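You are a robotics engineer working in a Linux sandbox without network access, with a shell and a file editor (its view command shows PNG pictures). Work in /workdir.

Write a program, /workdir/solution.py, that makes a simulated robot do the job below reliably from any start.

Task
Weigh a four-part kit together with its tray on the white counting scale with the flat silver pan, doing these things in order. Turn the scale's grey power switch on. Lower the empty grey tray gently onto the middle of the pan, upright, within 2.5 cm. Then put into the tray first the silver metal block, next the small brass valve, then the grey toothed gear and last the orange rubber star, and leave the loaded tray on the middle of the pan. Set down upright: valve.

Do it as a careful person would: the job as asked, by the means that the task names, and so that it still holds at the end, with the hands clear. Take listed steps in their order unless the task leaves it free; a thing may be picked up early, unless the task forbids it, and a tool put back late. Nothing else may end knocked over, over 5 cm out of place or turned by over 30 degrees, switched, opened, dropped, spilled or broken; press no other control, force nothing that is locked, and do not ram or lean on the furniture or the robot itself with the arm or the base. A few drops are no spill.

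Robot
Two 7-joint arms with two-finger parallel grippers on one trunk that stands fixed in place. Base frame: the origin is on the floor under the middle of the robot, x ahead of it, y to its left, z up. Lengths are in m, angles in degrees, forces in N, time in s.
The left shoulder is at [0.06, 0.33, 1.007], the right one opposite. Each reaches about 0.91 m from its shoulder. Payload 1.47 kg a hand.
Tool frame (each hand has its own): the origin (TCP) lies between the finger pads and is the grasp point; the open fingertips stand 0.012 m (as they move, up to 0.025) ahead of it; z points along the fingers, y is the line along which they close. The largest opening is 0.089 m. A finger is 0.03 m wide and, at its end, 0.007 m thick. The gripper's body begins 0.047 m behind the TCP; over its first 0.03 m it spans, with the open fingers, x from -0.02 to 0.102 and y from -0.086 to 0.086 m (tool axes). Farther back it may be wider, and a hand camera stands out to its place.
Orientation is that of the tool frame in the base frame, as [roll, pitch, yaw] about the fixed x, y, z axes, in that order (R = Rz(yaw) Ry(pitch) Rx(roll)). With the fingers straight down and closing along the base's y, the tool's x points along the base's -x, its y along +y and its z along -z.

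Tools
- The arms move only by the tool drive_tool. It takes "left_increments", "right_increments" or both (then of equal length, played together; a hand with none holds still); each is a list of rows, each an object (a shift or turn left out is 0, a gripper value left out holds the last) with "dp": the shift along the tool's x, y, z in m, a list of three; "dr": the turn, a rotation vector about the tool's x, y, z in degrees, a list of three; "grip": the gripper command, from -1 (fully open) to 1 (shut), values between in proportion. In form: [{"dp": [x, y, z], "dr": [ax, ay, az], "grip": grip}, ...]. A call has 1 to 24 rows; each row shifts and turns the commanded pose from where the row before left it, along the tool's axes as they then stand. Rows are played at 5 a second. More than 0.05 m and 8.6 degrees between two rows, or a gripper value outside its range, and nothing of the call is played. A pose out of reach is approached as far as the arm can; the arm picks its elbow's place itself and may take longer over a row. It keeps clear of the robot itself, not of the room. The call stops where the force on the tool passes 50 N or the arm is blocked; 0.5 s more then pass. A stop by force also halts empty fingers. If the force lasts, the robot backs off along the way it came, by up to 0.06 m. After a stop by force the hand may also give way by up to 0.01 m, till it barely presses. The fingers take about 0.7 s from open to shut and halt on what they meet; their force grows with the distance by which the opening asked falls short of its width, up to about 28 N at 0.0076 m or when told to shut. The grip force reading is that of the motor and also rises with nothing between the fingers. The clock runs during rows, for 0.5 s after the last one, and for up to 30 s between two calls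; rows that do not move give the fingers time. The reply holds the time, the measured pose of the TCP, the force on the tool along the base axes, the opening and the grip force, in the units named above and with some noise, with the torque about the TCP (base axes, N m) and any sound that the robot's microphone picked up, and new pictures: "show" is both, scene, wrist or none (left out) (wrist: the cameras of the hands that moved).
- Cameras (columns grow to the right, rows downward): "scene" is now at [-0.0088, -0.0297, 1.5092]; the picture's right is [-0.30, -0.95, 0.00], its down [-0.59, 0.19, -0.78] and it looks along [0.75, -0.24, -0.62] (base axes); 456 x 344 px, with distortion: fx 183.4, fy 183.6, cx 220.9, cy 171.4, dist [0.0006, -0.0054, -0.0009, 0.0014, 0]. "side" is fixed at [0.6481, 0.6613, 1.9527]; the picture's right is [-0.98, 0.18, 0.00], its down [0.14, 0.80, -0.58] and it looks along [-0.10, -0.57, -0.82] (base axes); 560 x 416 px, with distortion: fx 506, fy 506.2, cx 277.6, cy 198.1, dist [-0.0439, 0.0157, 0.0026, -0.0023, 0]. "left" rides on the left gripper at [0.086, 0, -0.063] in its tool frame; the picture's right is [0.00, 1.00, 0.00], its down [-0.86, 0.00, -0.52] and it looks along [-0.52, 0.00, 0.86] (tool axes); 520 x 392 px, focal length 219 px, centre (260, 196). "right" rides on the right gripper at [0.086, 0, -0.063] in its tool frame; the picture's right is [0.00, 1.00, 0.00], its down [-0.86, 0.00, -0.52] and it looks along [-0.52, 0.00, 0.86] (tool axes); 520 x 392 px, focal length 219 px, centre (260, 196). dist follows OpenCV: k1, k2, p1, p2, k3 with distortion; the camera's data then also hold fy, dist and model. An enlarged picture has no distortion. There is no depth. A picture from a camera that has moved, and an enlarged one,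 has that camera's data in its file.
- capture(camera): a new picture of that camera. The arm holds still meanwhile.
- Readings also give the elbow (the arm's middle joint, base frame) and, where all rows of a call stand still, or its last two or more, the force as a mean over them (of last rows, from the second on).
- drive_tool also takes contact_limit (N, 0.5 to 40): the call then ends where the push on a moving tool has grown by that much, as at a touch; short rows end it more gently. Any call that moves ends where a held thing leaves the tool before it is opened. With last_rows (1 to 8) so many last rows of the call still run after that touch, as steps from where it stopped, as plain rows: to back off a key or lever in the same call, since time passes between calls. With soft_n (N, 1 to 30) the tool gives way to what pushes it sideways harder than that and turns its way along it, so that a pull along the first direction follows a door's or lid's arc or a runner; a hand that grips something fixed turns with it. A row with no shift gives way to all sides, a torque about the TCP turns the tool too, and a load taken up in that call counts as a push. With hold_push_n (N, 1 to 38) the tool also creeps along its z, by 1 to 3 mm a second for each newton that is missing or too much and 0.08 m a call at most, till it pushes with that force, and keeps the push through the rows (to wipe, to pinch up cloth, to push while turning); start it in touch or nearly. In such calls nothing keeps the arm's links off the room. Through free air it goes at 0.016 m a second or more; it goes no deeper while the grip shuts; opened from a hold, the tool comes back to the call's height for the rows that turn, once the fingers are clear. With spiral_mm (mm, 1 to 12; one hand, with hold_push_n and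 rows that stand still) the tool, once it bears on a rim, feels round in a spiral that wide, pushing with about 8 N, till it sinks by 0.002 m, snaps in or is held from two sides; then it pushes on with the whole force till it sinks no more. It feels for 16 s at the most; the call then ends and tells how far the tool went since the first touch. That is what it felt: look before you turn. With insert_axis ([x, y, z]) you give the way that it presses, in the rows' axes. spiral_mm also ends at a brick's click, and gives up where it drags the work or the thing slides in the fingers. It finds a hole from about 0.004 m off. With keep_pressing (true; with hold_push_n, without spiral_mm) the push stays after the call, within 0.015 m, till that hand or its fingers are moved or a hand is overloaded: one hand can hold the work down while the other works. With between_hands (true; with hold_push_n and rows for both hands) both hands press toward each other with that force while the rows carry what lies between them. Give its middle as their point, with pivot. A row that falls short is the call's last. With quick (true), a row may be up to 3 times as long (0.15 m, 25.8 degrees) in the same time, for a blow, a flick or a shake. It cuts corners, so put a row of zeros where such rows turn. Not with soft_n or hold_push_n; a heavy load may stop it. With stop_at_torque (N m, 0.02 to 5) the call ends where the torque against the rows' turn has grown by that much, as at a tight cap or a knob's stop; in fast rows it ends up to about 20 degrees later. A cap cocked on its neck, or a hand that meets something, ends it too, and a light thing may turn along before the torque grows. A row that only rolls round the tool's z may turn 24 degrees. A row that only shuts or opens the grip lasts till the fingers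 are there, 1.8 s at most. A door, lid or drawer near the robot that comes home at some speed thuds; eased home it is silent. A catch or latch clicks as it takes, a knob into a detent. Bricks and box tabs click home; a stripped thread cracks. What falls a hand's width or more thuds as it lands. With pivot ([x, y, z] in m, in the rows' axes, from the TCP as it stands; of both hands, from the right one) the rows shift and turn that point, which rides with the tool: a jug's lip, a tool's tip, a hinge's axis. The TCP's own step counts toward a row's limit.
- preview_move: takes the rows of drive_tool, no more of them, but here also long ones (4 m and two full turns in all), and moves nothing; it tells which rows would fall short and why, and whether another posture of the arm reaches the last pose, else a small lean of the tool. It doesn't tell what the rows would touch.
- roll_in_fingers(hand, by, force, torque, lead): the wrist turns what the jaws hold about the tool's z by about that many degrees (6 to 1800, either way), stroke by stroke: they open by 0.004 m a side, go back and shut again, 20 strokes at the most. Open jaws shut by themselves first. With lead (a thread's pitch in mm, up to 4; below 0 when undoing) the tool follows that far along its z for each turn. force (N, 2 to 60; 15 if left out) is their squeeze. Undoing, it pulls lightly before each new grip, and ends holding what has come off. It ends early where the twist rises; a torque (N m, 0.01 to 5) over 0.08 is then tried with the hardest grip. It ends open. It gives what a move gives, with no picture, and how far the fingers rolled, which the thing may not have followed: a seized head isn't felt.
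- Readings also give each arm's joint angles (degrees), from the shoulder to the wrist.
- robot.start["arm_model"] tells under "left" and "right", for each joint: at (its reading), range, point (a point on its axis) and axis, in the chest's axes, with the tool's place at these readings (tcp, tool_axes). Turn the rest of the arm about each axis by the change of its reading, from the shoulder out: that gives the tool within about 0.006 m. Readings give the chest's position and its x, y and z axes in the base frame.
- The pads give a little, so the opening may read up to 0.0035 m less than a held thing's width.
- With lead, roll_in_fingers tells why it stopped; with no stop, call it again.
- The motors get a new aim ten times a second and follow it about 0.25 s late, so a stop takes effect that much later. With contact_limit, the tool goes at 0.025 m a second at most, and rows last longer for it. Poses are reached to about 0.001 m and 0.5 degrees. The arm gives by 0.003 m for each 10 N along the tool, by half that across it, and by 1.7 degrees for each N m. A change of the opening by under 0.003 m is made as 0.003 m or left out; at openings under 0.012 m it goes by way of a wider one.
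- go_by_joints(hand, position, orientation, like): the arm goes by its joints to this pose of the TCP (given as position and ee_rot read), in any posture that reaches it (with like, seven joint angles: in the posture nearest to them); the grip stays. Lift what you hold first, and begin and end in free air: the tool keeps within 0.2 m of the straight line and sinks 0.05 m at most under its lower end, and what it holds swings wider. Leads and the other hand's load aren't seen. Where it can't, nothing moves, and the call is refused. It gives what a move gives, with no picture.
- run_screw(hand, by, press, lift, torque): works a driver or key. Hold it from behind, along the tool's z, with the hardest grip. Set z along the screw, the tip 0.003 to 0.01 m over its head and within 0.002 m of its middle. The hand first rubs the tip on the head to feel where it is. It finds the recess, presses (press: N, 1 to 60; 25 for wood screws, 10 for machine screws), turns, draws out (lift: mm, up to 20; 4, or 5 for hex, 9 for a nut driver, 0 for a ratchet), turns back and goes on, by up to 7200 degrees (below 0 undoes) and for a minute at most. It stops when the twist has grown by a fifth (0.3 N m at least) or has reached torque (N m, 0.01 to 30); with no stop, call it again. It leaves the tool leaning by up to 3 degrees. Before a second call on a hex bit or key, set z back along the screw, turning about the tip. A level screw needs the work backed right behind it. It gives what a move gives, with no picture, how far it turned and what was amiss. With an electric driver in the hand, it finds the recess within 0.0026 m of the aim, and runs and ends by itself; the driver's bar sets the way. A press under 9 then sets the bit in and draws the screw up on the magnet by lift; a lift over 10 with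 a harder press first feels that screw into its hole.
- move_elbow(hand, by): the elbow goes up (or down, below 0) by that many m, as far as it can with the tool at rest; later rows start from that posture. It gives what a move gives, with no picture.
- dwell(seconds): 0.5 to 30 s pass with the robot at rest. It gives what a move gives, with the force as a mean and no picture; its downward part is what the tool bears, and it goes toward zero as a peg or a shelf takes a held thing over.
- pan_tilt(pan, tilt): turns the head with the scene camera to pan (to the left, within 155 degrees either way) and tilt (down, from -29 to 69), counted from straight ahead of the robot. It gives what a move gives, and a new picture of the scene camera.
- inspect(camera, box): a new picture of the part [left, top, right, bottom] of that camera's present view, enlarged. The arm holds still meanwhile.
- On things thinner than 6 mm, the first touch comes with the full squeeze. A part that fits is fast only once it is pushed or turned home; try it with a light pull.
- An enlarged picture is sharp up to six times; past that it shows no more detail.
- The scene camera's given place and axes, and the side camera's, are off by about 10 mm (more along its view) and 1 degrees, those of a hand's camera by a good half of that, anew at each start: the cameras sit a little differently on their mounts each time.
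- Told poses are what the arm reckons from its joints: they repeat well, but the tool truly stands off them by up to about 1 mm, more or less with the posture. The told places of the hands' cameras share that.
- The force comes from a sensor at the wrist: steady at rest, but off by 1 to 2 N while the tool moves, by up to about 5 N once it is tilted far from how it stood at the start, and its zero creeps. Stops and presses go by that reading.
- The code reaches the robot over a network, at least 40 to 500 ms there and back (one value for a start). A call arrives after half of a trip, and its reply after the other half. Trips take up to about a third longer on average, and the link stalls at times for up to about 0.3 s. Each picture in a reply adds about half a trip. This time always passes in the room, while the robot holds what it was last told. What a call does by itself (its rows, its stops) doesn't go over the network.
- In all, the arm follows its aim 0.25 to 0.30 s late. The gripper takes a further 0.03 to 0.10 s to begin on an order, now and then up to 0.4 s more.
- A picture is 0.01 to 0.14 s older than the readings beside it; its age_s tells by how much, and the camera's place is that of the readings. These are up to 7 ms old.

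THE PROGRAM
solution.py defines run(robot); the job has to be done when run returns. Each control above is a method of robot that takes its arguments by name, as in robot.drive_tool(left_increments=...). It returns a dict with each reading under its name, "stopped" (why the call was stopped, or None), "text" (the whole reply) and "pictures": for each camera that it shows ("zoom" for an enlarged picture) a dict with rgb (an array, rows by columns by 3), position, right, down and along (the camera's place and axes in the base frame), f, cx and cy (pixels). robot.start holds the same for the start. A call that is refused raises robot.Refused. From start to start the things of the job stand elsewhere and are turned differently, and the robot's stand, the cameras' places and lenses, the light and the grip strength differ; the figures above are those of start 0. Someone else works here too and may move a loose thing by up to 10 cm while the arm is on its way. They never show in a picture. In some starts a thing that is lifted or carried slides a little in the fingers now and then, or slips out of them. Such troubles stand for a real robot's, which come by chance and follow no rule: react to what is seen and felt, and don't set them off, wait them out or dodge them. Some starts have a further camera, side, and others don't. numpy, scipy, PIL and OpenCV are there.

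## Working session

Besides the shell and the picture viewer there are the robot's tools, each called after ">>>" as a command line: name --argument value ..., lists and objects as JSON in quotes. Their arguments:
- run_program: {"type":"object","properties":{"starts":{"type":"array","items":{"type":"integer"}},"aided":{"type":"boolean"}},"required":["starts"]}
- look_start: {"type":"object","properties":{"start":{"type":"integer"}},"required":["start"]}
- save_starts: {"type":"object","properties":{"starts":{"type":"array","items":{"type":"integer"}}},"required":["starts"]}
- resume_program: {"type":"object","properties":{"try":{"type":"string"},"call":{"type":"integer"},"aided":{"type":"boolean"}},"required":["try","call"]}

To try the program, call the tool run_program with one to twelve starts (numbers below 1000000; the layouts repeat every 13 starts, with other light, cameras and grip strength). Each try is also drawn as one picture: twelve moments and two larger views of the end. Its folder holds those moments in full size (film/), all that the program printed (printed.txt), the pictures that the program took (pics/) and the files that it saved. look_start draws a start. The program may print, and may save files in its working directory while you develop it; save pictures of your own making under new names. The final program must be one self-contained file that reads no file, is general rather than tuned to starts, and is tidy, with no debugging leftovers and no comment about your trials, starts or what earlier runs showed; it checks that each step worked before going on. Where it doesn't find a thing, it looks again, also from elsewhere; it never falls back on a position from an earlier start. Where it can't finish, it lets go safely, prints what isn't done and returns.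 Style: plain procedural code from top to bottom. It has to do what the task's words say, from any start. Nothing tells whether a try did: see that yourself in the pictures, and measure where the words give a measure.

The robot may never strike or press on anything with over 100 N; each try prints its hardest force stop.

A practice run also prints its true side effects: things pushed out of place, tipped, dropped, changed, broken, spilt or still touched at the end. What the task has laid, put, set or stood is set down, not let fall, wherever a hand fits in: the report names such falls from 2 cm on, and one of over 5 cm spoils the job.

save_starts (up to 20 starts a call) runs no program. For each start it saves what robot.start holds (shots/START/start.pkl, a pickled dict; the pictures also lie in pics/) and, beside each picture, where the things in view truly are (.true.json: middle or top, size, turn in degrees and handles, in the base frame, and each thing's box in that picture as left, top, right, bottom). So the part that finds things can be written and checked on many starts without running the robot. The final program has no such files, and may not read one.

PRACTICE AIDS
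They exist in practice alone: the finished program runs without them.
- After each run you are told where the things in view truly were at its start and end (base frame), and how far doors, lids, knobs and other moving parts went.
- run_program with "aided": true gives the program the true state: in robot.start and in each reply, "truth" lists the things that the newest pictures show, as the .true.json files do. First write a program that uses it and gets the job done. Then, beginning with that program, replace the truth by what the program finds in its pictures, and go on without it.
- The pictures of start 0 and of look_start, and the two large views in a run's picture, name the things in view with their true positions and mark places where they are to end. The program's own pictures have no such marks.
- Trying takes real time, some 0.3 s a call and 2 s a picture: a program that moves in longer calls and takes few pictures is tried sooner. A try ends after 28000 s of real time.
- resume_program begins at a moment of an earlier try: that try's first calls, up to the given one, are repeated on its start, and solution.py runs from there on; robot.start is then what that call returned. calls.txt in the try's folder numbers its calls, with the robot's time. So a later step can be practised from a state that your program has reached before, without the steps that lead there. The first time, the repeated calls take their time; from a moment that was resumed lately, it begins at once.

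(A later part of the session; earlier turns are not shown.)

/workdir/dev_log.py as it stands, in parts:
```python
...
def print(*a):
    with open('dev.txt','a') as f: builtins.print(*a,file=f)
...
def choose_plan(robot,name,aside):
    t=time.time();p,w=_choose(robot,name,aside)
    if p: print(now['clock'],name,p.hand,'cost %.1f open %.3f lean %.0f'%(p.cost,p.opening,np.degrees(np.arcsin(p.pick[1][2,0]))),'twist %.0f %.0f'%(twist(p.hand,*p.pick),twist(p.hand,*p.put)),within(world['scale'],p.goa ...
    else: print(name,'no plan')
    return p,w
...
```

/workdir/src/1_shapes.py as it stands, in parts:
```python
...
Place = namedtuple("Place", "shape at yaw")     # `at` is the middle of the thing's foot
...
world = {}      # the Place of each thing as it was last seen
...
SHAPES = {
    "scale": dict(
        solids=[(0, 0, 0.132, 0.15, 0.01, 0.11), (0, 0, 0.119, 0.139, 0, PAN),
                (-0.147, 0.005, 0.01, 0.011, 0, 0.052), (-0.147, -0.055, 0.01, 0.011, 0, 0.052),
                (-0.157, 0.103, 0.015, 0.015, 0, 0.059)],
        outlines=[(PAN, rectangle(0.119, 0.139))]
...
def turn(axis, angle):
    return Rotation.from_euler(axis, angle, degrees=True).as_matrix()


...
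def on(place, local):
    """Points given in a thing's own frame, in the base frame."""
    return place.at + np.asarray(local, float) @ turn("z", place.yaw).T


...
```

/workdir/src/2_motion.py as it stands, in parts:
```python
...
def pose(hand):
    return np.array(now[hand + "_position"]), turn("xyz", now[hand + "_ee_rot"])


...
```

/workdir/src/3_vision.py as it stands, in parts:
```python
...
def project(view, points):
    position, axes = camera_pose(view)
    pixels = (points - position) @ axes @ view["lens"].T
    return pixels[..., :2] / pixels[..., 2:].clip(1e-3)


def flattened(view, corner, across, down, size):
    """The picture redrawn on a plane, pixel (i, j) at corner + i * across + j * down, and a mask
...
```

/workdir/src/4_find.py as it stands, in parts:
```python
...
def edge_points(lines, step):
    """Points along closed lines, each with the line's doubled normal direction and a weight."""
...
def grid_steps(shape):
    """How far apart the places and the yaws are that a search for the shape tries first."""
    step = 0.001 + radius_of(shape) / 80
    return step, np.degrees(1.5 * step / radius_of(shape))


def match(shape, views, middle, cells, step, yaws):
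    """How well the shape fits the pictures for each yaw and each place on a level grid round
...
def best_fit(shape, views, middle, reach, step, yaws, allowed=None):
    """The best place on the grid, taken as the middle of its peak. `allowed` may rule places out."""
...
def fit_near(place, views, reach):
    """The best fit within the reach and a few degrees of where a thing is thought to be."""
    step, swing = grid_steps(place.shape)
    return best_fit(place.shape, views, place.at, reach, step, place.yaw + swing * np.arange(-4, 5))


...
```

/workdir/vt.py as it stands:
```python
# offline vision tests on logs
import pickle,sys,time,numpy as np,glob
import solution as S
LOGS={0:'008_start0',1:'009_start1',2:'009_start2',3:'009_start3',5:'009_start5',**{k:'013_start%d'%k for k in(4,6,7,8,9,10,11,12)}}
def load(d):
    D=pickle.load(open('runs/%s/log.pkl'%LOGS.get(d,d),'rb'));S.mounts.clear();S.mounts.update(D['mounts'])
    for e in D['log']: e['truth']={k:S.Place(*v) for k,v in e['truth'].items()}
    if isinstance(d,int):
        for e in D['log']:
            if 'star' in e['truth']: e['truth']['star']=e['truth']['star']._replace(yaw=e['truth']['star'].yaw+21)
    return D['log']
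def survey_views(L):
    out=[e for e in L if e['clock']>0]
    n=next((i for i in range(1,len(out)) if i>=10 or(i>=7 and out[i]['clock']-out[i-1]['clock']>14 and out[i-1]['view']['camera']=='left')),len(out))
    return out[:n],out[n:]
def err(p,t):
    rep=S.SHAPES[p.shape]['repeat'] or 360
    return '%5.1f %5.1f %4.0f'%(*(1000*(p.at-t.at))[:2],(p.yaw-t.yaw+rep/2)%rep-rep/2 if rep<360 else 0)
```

```bash
cd /workdir && cat > t5.py <<'EOF'
from vt import *
import cv2
L=load('014_start7')
for i,e in enumerate(L): print(i,e['clock'],e['view']['camera'],e['opening'] and round(e['opening'],3),end=' | ')
e=[e for e in L if abs(e['clock']-307.5)<.2][0]
S.world.clear();S.world.update({k:S.Place(*v) for k,v in e['world'].items()})
v=e['view'];t=e['truth']['tray'];print(t,S.world['tray'])
step,swing=S.grid_steps('tray')
r=S.best_fit('tray',[v],S.world['tray'].at,.13,step,np.arange(0,180,swing));print(r.score,err(r.place,t))
r2=S.fit_near(t,[v],.006);print(r2.score,err(r2.place,t))
im=cv2.resize(v['rgb'],None,fx=2,fy=2,interpolation=cv2.INTER_CUBIC)
for p,c in((r.place,(255,0,0)),(t,(0,255,0))):
    for l in S.SHAPES['tray']['outlines'][0][1:]:
        px=S.project(v,S.on(p,np.c_[l,[.04]*4]))*2+.5
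        cv2.polylines(im,[px.astype(np.int32)],True,c,1)
cv2.imwrite('/tmp/a.png',np.hstack([im,cv2.resize(v['rgb'],None,fx=2,fy=2,interpolation=cv2.INTER_CUBIC)])[...,::-1])
EOF
python t5.py
```

```text
0 0.0 scene None | 1 0.0 right 0.089 | 2 0.0 left 0.089 | 3 0.0 side None | 4 18.2 right 0.089 | 5 23.8 right 0.089 | 6 36.0 right 0.089 | 7 40.7 right 0.089 | 8 53.3 left 0.089 | 9 59.0 left 0.089 | 10 64.8 left 0.089 | 11 71.4 left 0.089 | 12 76.9 left 0.089 | 13 126.4 left 0.044 | 14 132.5 left 0.044 | 15 159.4 left 0.089 | 16 211.2 left 0.088 | 17 227.8 right 0.028 | 18 235.2 right 0.028 | 19 254.6 right 0.089 | 20 257.8 right 0.089 | 21 261.7 right 0.089 | 22 270.5 right 0.028 | 23 277.9 right 0.028 | 24 307.5 right 0.088 | 25 313.6 right 0.028 | 26 318.9 right 0.028 | 27 326.1 right 0.028 | 28 339.2 right 0.089 | 29 347.1 right 0.062 | 30 353.6 right 0.062 | 31 365.0 right 0.05 | 32 380.9 right 0.088 | 33 389.5 right 0.056 | 34 395.9 right 0.056 | 35 406.6 right 0.032 | 36 422.9 right 0.089 | 37 430.8 right 0.083 | 38 436.8 right 0.083 | 39 448.5 right 0.058 | 40 465.3 right 0.089 | 41 473.7 right 0.066 | 42 480.1 right 0.066 | 43 491.8 right 0.039 | 44 527.3 left 0.088 | 45 532.4 left 0.088 | 46 538.6 left 0.088 | 47 552.2 right 0.089 | 48 556.1 right 0.089 | 49 560.1 right 0.089 | 50 573.1 right 0.065 | 51 579.3 right 0.065 | 52 591.5 right 0.039 | 53 607.8 right 0.089 | 54 612.2 right 0.089 | 55 616.2 right 0.089 | 56 620.2 right 0.089 | Place(shape='tray', at=array([ 0.478, -0.25 ,  0.926]), yaw=90.0) Place(shape='tray', at=array([ 0.47901278, -0.25013358,  0.926     ]), yaw=np.float64(90.02009270468204))
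1.5426387  27.0 -22.9    0Traceback (most recent call last):
  File "/workdir/t5.py", line 10, in <module>
    r2=S.fit_near(t,[v],.006);print(r2.score,err(r2.place,t))
  File "/workdir/solution.py", line 1210, in fit_near
    r=_fit_near(p,views,reach);print('   near',now['clock'],p.shape,'%.2f'%r.score,'%.0fmm'%(1000*np.linalg.norm(r.place.at-p.at)));return r
                                               ~~~^^^^^^^^^
KeyError: 'clock'
```

View /tmp/a.png

```text
The path /tmp/a.png does not exist. Please provide a valid path.
```

```bash
cd /workdir && cat build.sh && echo 'cat src/[1-9]*.py > core.py' >> build.sh && sh build.sh dev_log.py && sed -i 's/^import solution as S/import core as S/' vt.py && python t5.py | tail -3
```

```text
cd /workdir; cat src/[1-9]*.py $1 > solution.py; python3 -c "import solution" && wc -l solution.py
1235 solution.py
0 0.0 scene None | 1 0.0 right 0.089 | 2 0.0 left 0.089 | 3 0.0 side None | 4 18.2 right 0.089 | 5 23.8 right 0.089 | 6 36.0 right 0.089 | 7 40.7 right 0.089 | 8 53.3 left 0.089 | 9 59.0 left 0.089 | 10 64.8 left 0.089 | 11 71.4 left 0.089 | 12 76.9 left 0.089 | 13 126.4 left 0.044 | 14 132.5 left 0.044 | 15 159.4 left 0.089 | 16 211.2 left 0.088 | 17 227.8 right 0.028 | 18 235.2 right 0.028 | 19 254.6 right 0.089 | 20 257.8 right 0.089 | 21 261.7 right 0.089 | 22 270.5 right 0.028 | 23 277.9 right 0.028 | 24 307.5 right 0.088 | 25 313.6 right 0.028 | 26 318.9 right 0.028 | 27 326.1 right 0.028 | 28 339.2 right 0.089 | 29 347.1 right 0.062 | 30 353.6 right 0.062 | 31 365.0 right 0.05 | 32 380.9 right 0.088 | 33 389.5 right 0.056 | 34 395.9 right 0.056 | 35 406.6 right 0.032 | 36 422.9 right 0.089 | 37 430.8 right 0.083 | 38 436.8 right 0.083 | 39 448.5 right 0.058 | 40 465.3 right 0.089 | 41 473.7 right 0.066 | 42 480.1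 right 0.066 | 43 491.8 right 0.039 | 44 527.3 left 0.088 | 45 532.4 left 0.088 | 46 538.6 left 0.088 | 47 552.2 right 0.089 | 48 556.1 right 0.089 | 49 560.1 right 0.089 | 50 573.1 right 0.065 | 51 579.3 right 0.065 | 52 591.5 right 0.039 | 53 607.8 right 0.089 | 54 612.2 right 0.089 | 55 616.2 right 0.089 | 56 620.2 right 0.089 | Place(shape='tray', at=array([ 0.478, -0.25 ,  0.926]), yaw=90.0) Place(shape='tray', at=array([ 0.47901278, -0.25013358,  0.926     ]), yaw=np.float64(90.02009270468204))
1.5426387  27.0 -22.9    0
1.3337343  -0.3  -1.0    0
```

View /tmp/a.png

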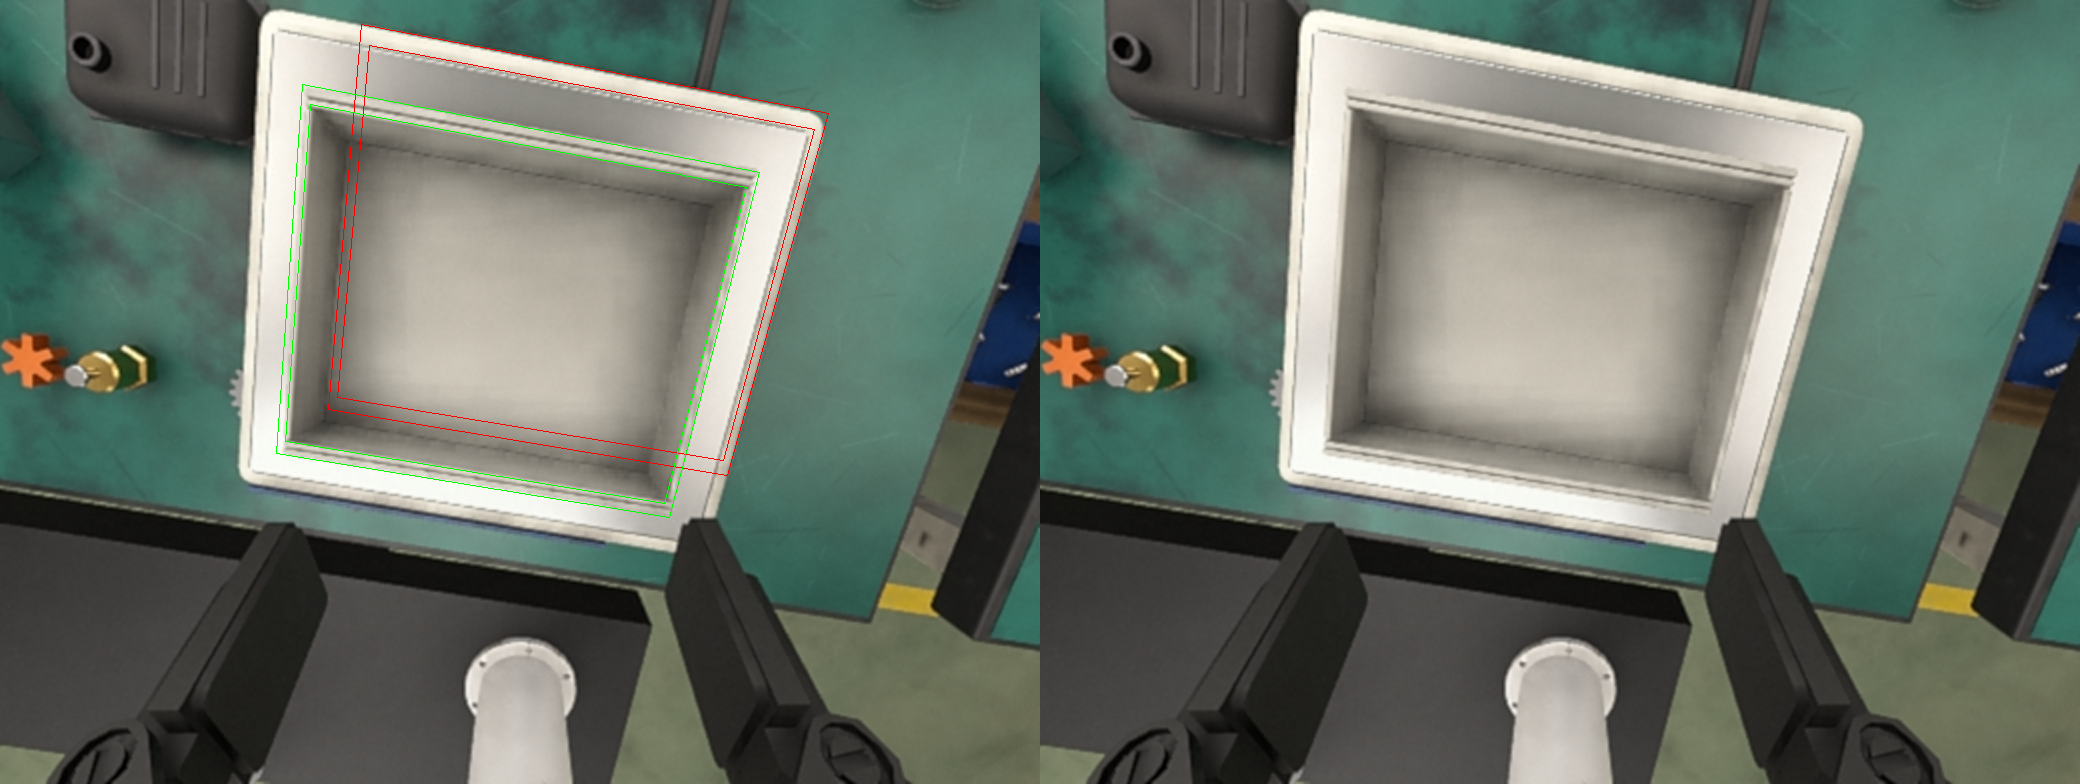

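```bash
cd /workdir && cat > t6.py <<'EOF'
from vt import *
R=S.rectangle
VAR={'cur':[(0.04,R(.1,.083),R(.096,.076))],
 'inner':[(0.04,R(.096,.076))],
 'in+fl':[(0.04,R(.096,.076)),(0.004,R(.096,.076))],
 'cur+fl':[(0.04,R(.1,.083),R(.096,.076)),(0.004,R(.096,.076))]}
rows=[]
for d in ['014_start7','014_start3',0,2,4,6,9,10,12]:
    L=load(d);n={}
    for e in L:
        v=e['view'];t=e['truth'].get('tray')
        if v['camera'] not in S.HANDS or t is None or e['tilt'].get('tray',0)>1 or min(abs(t.at[2]-.8),abs(t.at[2]-.926))>.002: continue
        px=S.project(v,S.on(t,np.c_[S.edge_points([R(.096,.076)],.02)[:,:2],np.full(len(S.edge_points([R(.096,.076)],.02)),.04)])).round().astype(int)
        ok=(px>=0).all(1)&(px<(520,392)).all(1);ok[ok]=v['mask'][px[ok,1],px[ok,0]]>0
        if ok.mean()<.7 or np.linalg.norm(v['position']-t.at)>.36: continue
        k=(round(t.at[2],2));n[k]=n.get(k,0)+1
        if n[k]>4: continue
        out=[]
        for name,o in VAR.items():
            S.SHAPES['tray']['outlines']=o
            step,swing=S.grid_steps('tray');cells=round(.1/step)
            yaws=t.yaw+swing*np.arange(-3,4)
            sc=S.match('tray',[v],t.at,cells,step,np.r_[yaws,yaws+90])*.32
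            m=sc.max(0);yy,xx=np.mgrid[-cells:cells+1,-cells:cells+1]*step
            near=np.hypot(xx,yy)<.004;far=np.hypot(xx,yy)>.012
            out+= [sc[:7].max(0)[near].max(),max(m[far].max(),sc[7:].max())]
        rows.append(out);print(d,e['clock'],k,'%.2f'%ok.mean(),' | '.join('%.2f %.2f'%(out[i],out[i+1]) for i in range(0,len(out),2)),flush=True)
rows=np.array(rows);r=rows[:,0::2]/rows[:,1::2]
print(list(VAR));print('min ratio',r.min(0).round(2),'mean',r.mean(0).round(2),'min true',rows[:,0::2].min(0).round(2),'max false',rows[:,1::2].max(0).round(2))
EOF
python t6.py
```

```text
014_start7 227.8 0.8 0.93 0.60 0.40 | 0.54 0.47 | 0.45 0.45 | 0.50 0.37
014_start7 254.6 0.8 1.00 0.63 0.49 | 0.69 0.56 | 0.50 0.48 | 0.47 0.43
014_start7 257.8 0.8 1.00 0.61 0.45 | 0.72 0.53 | 0.56 0.47 | 0.50 0.41
014_start7 261.7 0.8 1.00 0.60 0.40 | 0.61 0.50 | 0.53 0.44 | 0.55 0.39
014_start7 307.5 0.93 0.99 0.48 0.50 | 0.68 0.59 | 0.47 0.49 | 0.42 0.37
014_start7 313.6 0.93 0.90 0.50 0.49 | 0.64 0.53 | 0.51 0.49 | 0.44 0.44
014_start7 318.9 0.93 0.94 0.51 0.48 | 0.68 0.58 | 0.46 0.41 | 0.44 0.35
014_start7 339.2 0.93 1.00 0.50 0.47 | 0.63 0.56 | 0.46 0.48 | 0.41 0.37
014_start7 465.3 0.92 1.00 0.51 0.43 | 0.72 0.54 | 0.46 0.41 | 0.41 0.37
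014_start7 552.2 0.92 1.00 0.52 0.45 | 0.73 0.52 | 0.49 0.38 | 0.46 0.37
014_start7 556.1 0.92 1.00 0.51 0.45 | 0.74 0.48 | 0.50 0.41 | 0.43 0.38
014_start7 560.1 0.92 1.00 0.53 0.38 | 0.61 0.46 | 0.46 0.33 | 0.46 0.34
014_start3 156.3 0.8 0.92 0.52 0.32 | 0.58 0.41 | 0.52 0.38 | 0.46 0.34
014_start3 175.3 0.8 1.00 0.58 0.42 | 0.62 0.45 | 0.42 0.45 | 0.44 0.39
014_start3 179.0 0.8 0.94 0.56 0.40 | 0.61 0.42 | 0.42 0.39 | 0.46 0.37
014_start3 183.0 0.8 1.00 0.56 0.40 | 0.59 0.46 | 0.49 0.43 | 0.50 0.37
014_start3 263.1 0.93 0.97 0.52 0.43 | 0.62 0.50 | 0.42 0.38 | 0.41 0.34
014_start3 424.6 0.93 1.00 0.52 0.43 | 0.67 0.48 | 0.44 0.38 | 0.43 0.40
014_start3 428.4 0.93 0.93 0.44 0.37 | 0.64 0.50 | 0.45 0.37 | 0.39 0.32
014_start3 432.2 0.93 1.00 0.45 0.41 | 0.52 0.40 | 0.47 0.40 | 0.43 0.42Traceback (most recent call last):
  File "/workdir/t6.py", line 12, in <module>
    if v['camera'] not in S.HANDS or t is None or e['tilt'].get('tray',0)>1 or min(abs(t.at[2]-.8),abs(t.at[2]-.926))>.002: continue
                                                  ~^^^^^^^^
KeyError: 'tilt'
```

```bash
cd /workdir && cat > t6.py <<'EOF'
from vt import *
import cv2
R=S.rectangle
ef,st=S.edge_field,S.stencil
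def ef2(view, corner, step, size):
    image, seen = S.flattened(view, corner, (step, 0, 0), (0, step, 0), size)
    if not seen.any(): return None
    image = cv2.GaussianBlur(np.sqrt(image.astype(np.float32) + 10), (0, 0), 0.7)
    dx, dy = cv2.Scharr(image, -1, 1, 0) / 32, cv2.Scharr(image, -1, 0, 1) / 32
    power = (dx * dx + dy * dy).sum(2)
    level = cv2.dilate(power, np.ones((3, 3))) + 3 * np.median(power[seen]) + 0.001
    return np.dstack([dx.mean(2),dy.mean(2)])*(seen*np.sqrt(3*power)/level)[...,None]
def st2(points, yaw, step, half):
    pixels = points[:, :2] @ S.turn("z", yaw)[:2, :2].T / step + half
    angle = points[:, 2]/2+np.pi + np.radians(yaw)
    value = np.column_stack([np.cos(angle), np.sin(angle)]) * points[:, 3:]
    image = np.zeros((2 * half + 1, 2 * half + 1, 2), np.float32)
    for corner in ((0, 0), (0, 1), (1, 0), (1, 1)):
        cell = pixels.astype(int) + corner
        np.add.at(image, (cell[:, 1], cell[:, 0]), value * (1 - abs(pixels - cell)).prod(1, keepdims=True))
    return image
rows=[];offs=[]
for d in ['014_start7','014_start3',0,1,2,4,5,6,8,9,10,11,12]:
    L=load(d);n={}
    for e in L:
        v=e['view'];t=e['truth'].get('tray')
        if v['camera'] not in S.HANDS or t is None or e['clock']==0 or e.get('tilt',{}).get('tray',0)>1 or min(abs(t.at[2]-.8),abs(t.at[2]-.926))>.002: continue
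        P=S.edge_points([R(.096,.076)],.02)[:,:2]
        px=S.project(v,S.on(t,np.c_[P,np.full(len(P),.04)])).round().astype(int)
        ok=(px>=0).all(1)&(px<(520,392)).all(1);ok[ok]=v['mask'][px[ok,1],px[ok,0]]>0
        if ok.mean()<.7 or np.linalg.norm(v['position']-t.at)>.42: continue
        k=(round(t.at[2],1));n[k]=n.get(k,0)+1
        if n[k]>3: continue
        out=[];scs=[]
        step,swing=S.grid_steps('tray');cells=round(.1/step);yaws=t.yaw+swing*np.arange(-2,3)
        for o,f,s in (([(0.04,R(.1,.083),R(.096,.076))],ef,st),([(0.04,R(.096,.076))],ef2,st2)):
            S.SHAPES['tray']['outlines']=o;S.edge_field=f;S.stencil=s
            scs.append(S.match('tray',[v],t.at,cells,step,np.r_[yaws,yaws+90])*.32)
        scs.append((scs[0]+scs[1])/2)
        for sc in scs:
            m=sc.max(0);yy,xx=np.mgrid[-cells:cells+1,-cells:cells+1]*step
            near=np.hypot(xx,yy)<.005;far=np.hypot(xx,yy)>.012
            out+= [sc[:5].max(0)[near].max(),max(m[far].max(),sc[5:].max())]
        m=scs[1].max(0);i=np.unravel_index(m.argmax(),m.shape)
        rows.append(out);print(d,e['clock'],k,'%.2f'%ok.mean(),' | '.join('%.2f %.2f'%(out[i],out[i+1]) for i in range(0,len(out),2)),'%.0f %.0f'%(1000*xx[i],1000*yy[i]),flush=True)
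rows=np.array(rows);r=rows[:,0::2]/rows[:,1::2]
print('min ratio',r.min(0).round(2),'mean',r.mean(0).round(2),'min true',rows[:,0::2].min(0).round(2),'max false',rows[:,1::2].max(0).round(2))
EOF
python t6.py
```

```text
014_start7 18.2 0.8 1.00 0.65 0.51 | 0.54 0.43 | 0.59 0.45 0 0
014_start7 23.8 0.8 1.00 0.56 0.44 | 0.47 0.50 | 0.52 0.47 -15 3
014_start7 227.8 0.8 0.93 0.58 0.44 | 0.48 0.42 | 0.53 0.40 -3 0
014_start7 307.5 0.9 0.99 0.53 0.49 | 0.69 0.47 | 0.61 0.45 -5 0
014_start7 313.6 0.9 0.90 0.53 0.48 | 0.37 0.41 | 0.41 0.37 0 -10
014_start7 318.9 0.9 0.94 0.53 0.45 | 0.43 0.46 | 0.48 0.41 3 -5
014_start3 16.6 0.8 1.00 0.61 0.43 | 0.56 0.48 | 0.58 0.45 0 -3
014_start3 21.9 0.8 0.99 0.56 0.40 | 0.50 0.32 | 0.53 0.34 0 0
014_start3 29.0 0.8 0.78 0.40 0.41 | 0.23 0.37 | 0.32 0.30 28 3
014_start3 263.1 0.9 0.97 0.47 0.45 | 0.63 0.37 | 0.55 0.41 0 0
014_start3 424.6 0.9 1.00 0.51 0.41 | 0.69 0.48 | 0.58 0.44 0 0
014_start3 428.4 0.9 0.93 0.47 0.39 | 0.65 0.44 | 0.56 0.36 0 0
0 14.9 0.8 1.00 0.68 0.54 | 0.65 0.64 | 0.66 0.59 3 0
0 19.9 0.8 0.99 0.61 0.42 | 0.48 0.35 | 0.55 0.37 -3 0
0 24.8 0.8 0.74 0.44 0.44 | 0.28 0.40 | 0.36 0.36 18 23
0 133.7 0.9 1.00 0.49 0.43 | 0.65 0.43 | 0.57 0.37 0 -8
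0 173.7 0.9 0.93 0.55 0.49 | 0.52 0.48 | 0.51 0.47 8 -3
0 207.0 0.9 1.00 0.58 0.50 | 0.79 0.56 | 0.68 0.47 0 -3
1 15.9 0.8 1.00 0.69 0.50 | 0.68 0.62 | 0.68 0.56 0 0
1 121.2 0.8 0.86 0.58 0.37 | 0.57 0.48 | 0.57 0.42 -3 0
1 152.7 0.9 1.00 0.60 0.51 | 0.84 0.57 | 0.72 0.51 0 0
1 197.3 0.9 0.78 0.39 0.44 | 0.60 0.37 | 0.50 0.31 3 0
1 242.1 0.9 0.75 0.44 0.44 | 0.66 0.45 | 0.55 0.38 0 -3
2 14.6 0.8 1.00 0.69 0.56 | 0.68 0.59 | 0.69 0.55 0 0
2 19.4 0.8 1.00 0.67 0.52 | 0.65 0.54 | 0.66 0.53 3 0
2 139.8 0.8 0.93 0.60 0.49 | 0.59 0.50 | 0.60 0.46 0 0
2 168.4 0.9 1.00 0.61 0.51 | 0.85 0.51 | 0.73 0.47 0 0
2 202.1 0.9 0.92 0.54 0.47 | 0.79 0.55 | 0.66 0.48 0 3
2 237.3 0.9 0.86 0.52 0.42 | 0.74 0.49 | 0.63 0.42 0 0
4 16.3 0.8 0.93 0.59 0.44 | 0.56 0.49 | 0.58 0.47 0 0
4 22.4 0.8 1.00 0.58 0.40 | 0.45 0.40 | 0.50 0.35 0 3
4 28.5 0.8 1.00 0.51 0.43 | 0.33 0.46 | 0.41 0.43 -20 3
4 184.7 0.9 1.00 0.59 0.51 | 0.74 0.45 | 0.67 0.48 0 0
4 239.7 0.9 0.93 0.52 0.42 | 0.70 0.50 | 0.61 0.45 0 0
4 282.1 0.9 0.97 0.53 0.44 | 0.73 0.51 | 0.63 0.44 0 0
5 14.7 0.8 1.00 0.68 0.51 | 0.64 0.61 | 0.66 0.56 0 0
5 105.4 0.8 0.86 0.63 0.46 | 0.67 0.52 | 0.65 0.47 0 0
5 136.4 0.9 1.00 0.61 0.52 | 0.79 0.43 | 0.70 0.45 0 0
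5 177.7 0.9 0.93 0.58 0.49 | 0.78 0.54 | 0.68 0.47 0 0
5 210.6 0.9 0.97 0.55 0.44 | 0.86 0.54 | 0.70 0.44 0 0
6 16.9 0.8 1.00 0.59 0.44 | 0.57 0.53 | 0.58 0.48 0 0
6 129.6 0.8 0.92 0.54 0.39 | 0.50 0.49 | 0.52 0.43 0 0
6 160.7 0.9 1.00 0.53 0.43 | 0.68 0.39 | 0.60 0.38 -3 0
6 197.7 0.9 0.94 0.51 0.43 | 0.71 0.44 | 0.61 0.39 0 0
6 232.9 0.9 0.85 0.48 0.39 | 0.65 0.41 | 0.56 0.37 0 0
8 17.2 0.8 1.00 0.53 0.40 | 0.39 0.51 | 0.46 0.39 18 20
8 22.6 0.8 1.00 0.52 0.44 | 0.35 0.43 | 0.44 0.39 15 20
8 140.4 0.8 0.93 0.56 0.39 | 0.38 0.39 | 0.47 0.36 -25 -18
8 172.5 0.9 1.00 0.54 0.50 | 0.65 0.48 | 0.59 0.44 -8 -3
8 219.7 0.9 0.94 0.59 0.49 | 0.82 0.58 | 0.70 0.50 0 0
8 259.3 0.9 1.00 0.59 0.47 | 0.84 0.56 | 0.72 0.48 0 0
9 14.6 0.8 1.00 0.66 0.48 | 0.65 0.57 | 0.65 0.52 0 0
9 125.4 0.8 0.90 0.54 0.35 | 0.52 0.40 | 0.53 0.37 0 0
9 155.3 0.9 1.00 0.64 0.50 | 0.86 0.55 | 0.75 0.48 0 0
9 192.1 0.9 0.94 0.53 0.39 | 0.80 0.54 | 0.66 0.46 0 3
9 227.4 0.9 0.82 0.48 0.41 | 0.69 0.50 | 0.58 0.43 0 0
10 15.2 0.8 0.93 0.51 0.41 | 0.38 0.44 | 0.42 0.38 18 20
10 20.6 0.8 1.00 0.45 0.46 | 0.31 0.43 | 0.37 0.40 15 23
10 135.2 0.8 0.92 0.47 0.38 | 0.19 0.37 | 0.31 0.33 15 23
10 166.5 0.9 1.00 0.49 0.40 | 0.72 0.42 | 0.60 0.40 0 0
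10 205.1 0.9 0.97 0.49 0.41 | 0.71 0.48 | 0.59 0.39 -3 0
10 251.7 0.9 0.99 0.57 0.47 | 0.84 0.56 | 0.71 0.48 0 0
11 14.7 0.8 1.00 0.51 0.37 | 0.40 0.39 | 0.46 0.38 0 0
11 120.5 0.8 0.92 0.50 0.35 | 0.35 0.37 | 0.42 0.34 -28 5
11 149.3 0.9 1.00 0.53 0.41 | 0.71 0.36 | 0.62 0.37 0 0
11 185.6 0.9 0.94 0.48 0.38 | 0.71 0.45 | 0.60 0.38 0 0
11 222.1 0.9 0.83 0.44 0.35 | 0.60 0.38 | 0.52 0.34 0 0
12 14.7 0.8 1.00 0.66 0.49 | 0.55 0.51 | 0.61 0.48 3 0
12 19.7 0.8 1.00 0.55 0.43 | 0.54 0.49 | 0.54 0.45 0 3
12 127.7 0.8 0.88 0.52 0.36 | 0.46 0.42 | 0.49 0.38 0 3
12 156.9 0.9 1.00 0.59 0.50 | 0.79 0.42 | 0.69 0.46 0 0
12 200.4 0.9 0.90 0.55 0.47 | 0.69 0.48 | 0.62 0.43 3 0
12 257.4 0.9 0.96 0.51 0.43 | 0.72 0.53 | 0.61 0.42 0 0
min ratio [0.9  0.51 0.93] mean [1.24 1.29 1.34] min true [0.39 0.19 0.31] max false [0.56 0.64 0.59]
```

```bash
cd /workdir && cat > t7.py <<'EOF'
from vt import *
import re,cv2
ims=[]
for d in ['014_start7','014_start3']:
    L=load(d);cnt={}
    for l in open('runs/%s/dev.txt'%d):
        m=re.match(r'   near ([\d.]+) (tray|block|valve|gear|star) ([\d.]+) (\d+)mm',l)
        if not m: continue
        e=[e for e in L if abs(e['clock']-float(m[1]))<.01][-1];n=m[2];v=e['view']
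        k=(n,round(e['opening'],2));cnt[k]=cnt.get(k,0)+1
        if cnt[k]>2: continue
        p=S.Place(*e['world'][n]);t=e['truth'][n]
        sh=[];W=[]
        for h,*lines in S.SHAPES[p.shape]['outlines']:
            P=S.edge_points(lines,.002);px=S.project(v,S.on(p,np.c_[P[:,:2],np.full(len(P),h)])).round().clip(-1,(520,392)).astype(int)
            sh+=list(np.pad(v['mask'],(0,1))[px[:,1],px[:,0]]);W+=list(P[:,3])
        share=np.average(sh,weights=W)
        step,swing=S.grid_steps(p.shape);cells=round(.05/step)
        sc=S.match(p.shape,[v],p.at,cells,step,p.yaw+swing*np.arange(-2,3)).max(0)
        yy,xx=np.mgrid[-cells:cells+1,-cells:cells+1]*step;r=np.hypot(xx,yy)
        k3=2*round(.003/step)+1;dl=cv2.dilate(sc,np.ones((k3,k3)))
        print(d,m[1],n,'open %.3f'%e['opening'],'err',err(p,t),'share %.2f'%share,'here %.2f'%dl[cells,cells],'ratio %.2f'%(dl[cells,cells]/max(share,.01)),'false pct50/90/max',(np.percentile(dl[r>.015],[50,90,100])/max(share,.01)).round(2))
        im=v['rgb'].copy()
        for h,*lines in S.SHAPES[p.shape]['outlines']:
            for ln in lines: cv2.polylines(im,[S.project(v,S.on(p,np.c_[ln,np.full(len(ln),h)])).clip(-2000,2000).round().astype(np.int32)],True,(0,255,0),1)
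        ims.append(im)
while len(ims)%4: ims.append(ims[0]*0)
cv2.imwrite('/tmp/a.png',np.vstack([np.hstack(ims[i:i+4]) for i in range(0,len(ims),4)])[...,::-1])
EOF
python t7.py
```

```text
014_start7 132.5 valve open 0.044 err   0.6   0.3    0 share 0.81 here 0.77 ratio 0.95 false pct50/90/max [0.1  0.27 0.41]
014_start7 235.2 tray open 0.028 err  -1.5  -0.3    0 share 0.22 here 0.32 ratio 1.43 false pct50/90/max [0.13 0.72 1.37]
014_start7 277.9 tray open 0.028 err  -0.4  -1.9   -0 share 0.22 here 0.31 ratio 1.43 false pct50/90/max [0.2  0.79 1.14]
014_start7 353.6 block open 0.062 err   0.9   1.1    0 share 0.51 here 0.78 ratio 1.53 false pct50/90/max [0.12 0.34 1.03]
014_start7 365.0 tray open 0.050 err   0.4  -0.5   -0 share 0.50 here 0.90 ratio 1.81 false pct50/90/max [0.52 1.38 2.34]
014_start7 395.9 valve open 0.056 err   1.3   0.3    0 share 0.92 here 1.22 ratio 1.32 false pct50/90/max [0.08 0.35 0.63]
014_start7 436.8 gear open 0.083 err   1.0  -1.0    3 share 1.00 here 0.87 ratio 0.87 false pct50/90/max [0.14 0.25 0.57]
014_start7 448.5 tray open 0.058 err   0.4  -0.5   -0 share 0.59 here 0.63 ratio 1.08 false pct50/90/max [0.21 0.6  0.99]
014_start7 480.1 star open 0.066 err   0.7   1.1    0 share 1.00 here 1.94 ratio 1.94 false pct50/90/max [0.12 0.27 0.39]
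014_start7 491.8 tray open 0.039 err   0.4  -0.5   -0 share 0.48 here 0.57 ratio 1.20 false pct50/90/max [0.45 1.04 1.28]
014_start7 579.3 star open 0.065 err   1.0   0.3    0 share 1.00 here 2.04 ratio 2.04 false pct50/90/max [0.12 0.27 0.37]
014_start7 591.5 tray open 0.039 err  -0.4  -0.9   -0 share 0.49 here 0.63 ratio 1.28 false pct50/90/max [0.43 1.01 1.22]
014_start3 163.6 tray open 0.028 err  -0.8   0.2   -0 share 0.24 here 0.28 ratio 1.15 false pct50/90/max [0.19 0.65 1.06]
014_start3 198.9 tray open 0.028 err  -0.9  -1.9   -0 share 0.23 here 0.29 ratio 1.27 false pct50/90/max [0.29 0.87 1.42]
014_start3 277.8 block open 0.074 err   0.2  -1.8    0 share 0.59 here 0.74 ratio 1.26 false pct50/90/max [0.09 0.32 0.55]
014_start3 321.3 block open 0.074 err   0.3  -1.2    0 share 0.52 here 0.62 ratio 1.20 false pct50/90/max [0.11 0.36 0.55]
014_start3 379.9 tray open 0.050 err  -0.0  -0.9    0 share 0.66 here 0.81 ratio 1.23 false pct50/90/max [0.41 0.97 1.59]
014_start3 459.0 tray open 0.050 err   0.0  -1.0    0 share 0.66 here 0.78 ratio 1.18 false pct50/90/max [0.37 0.93 1.46]
```

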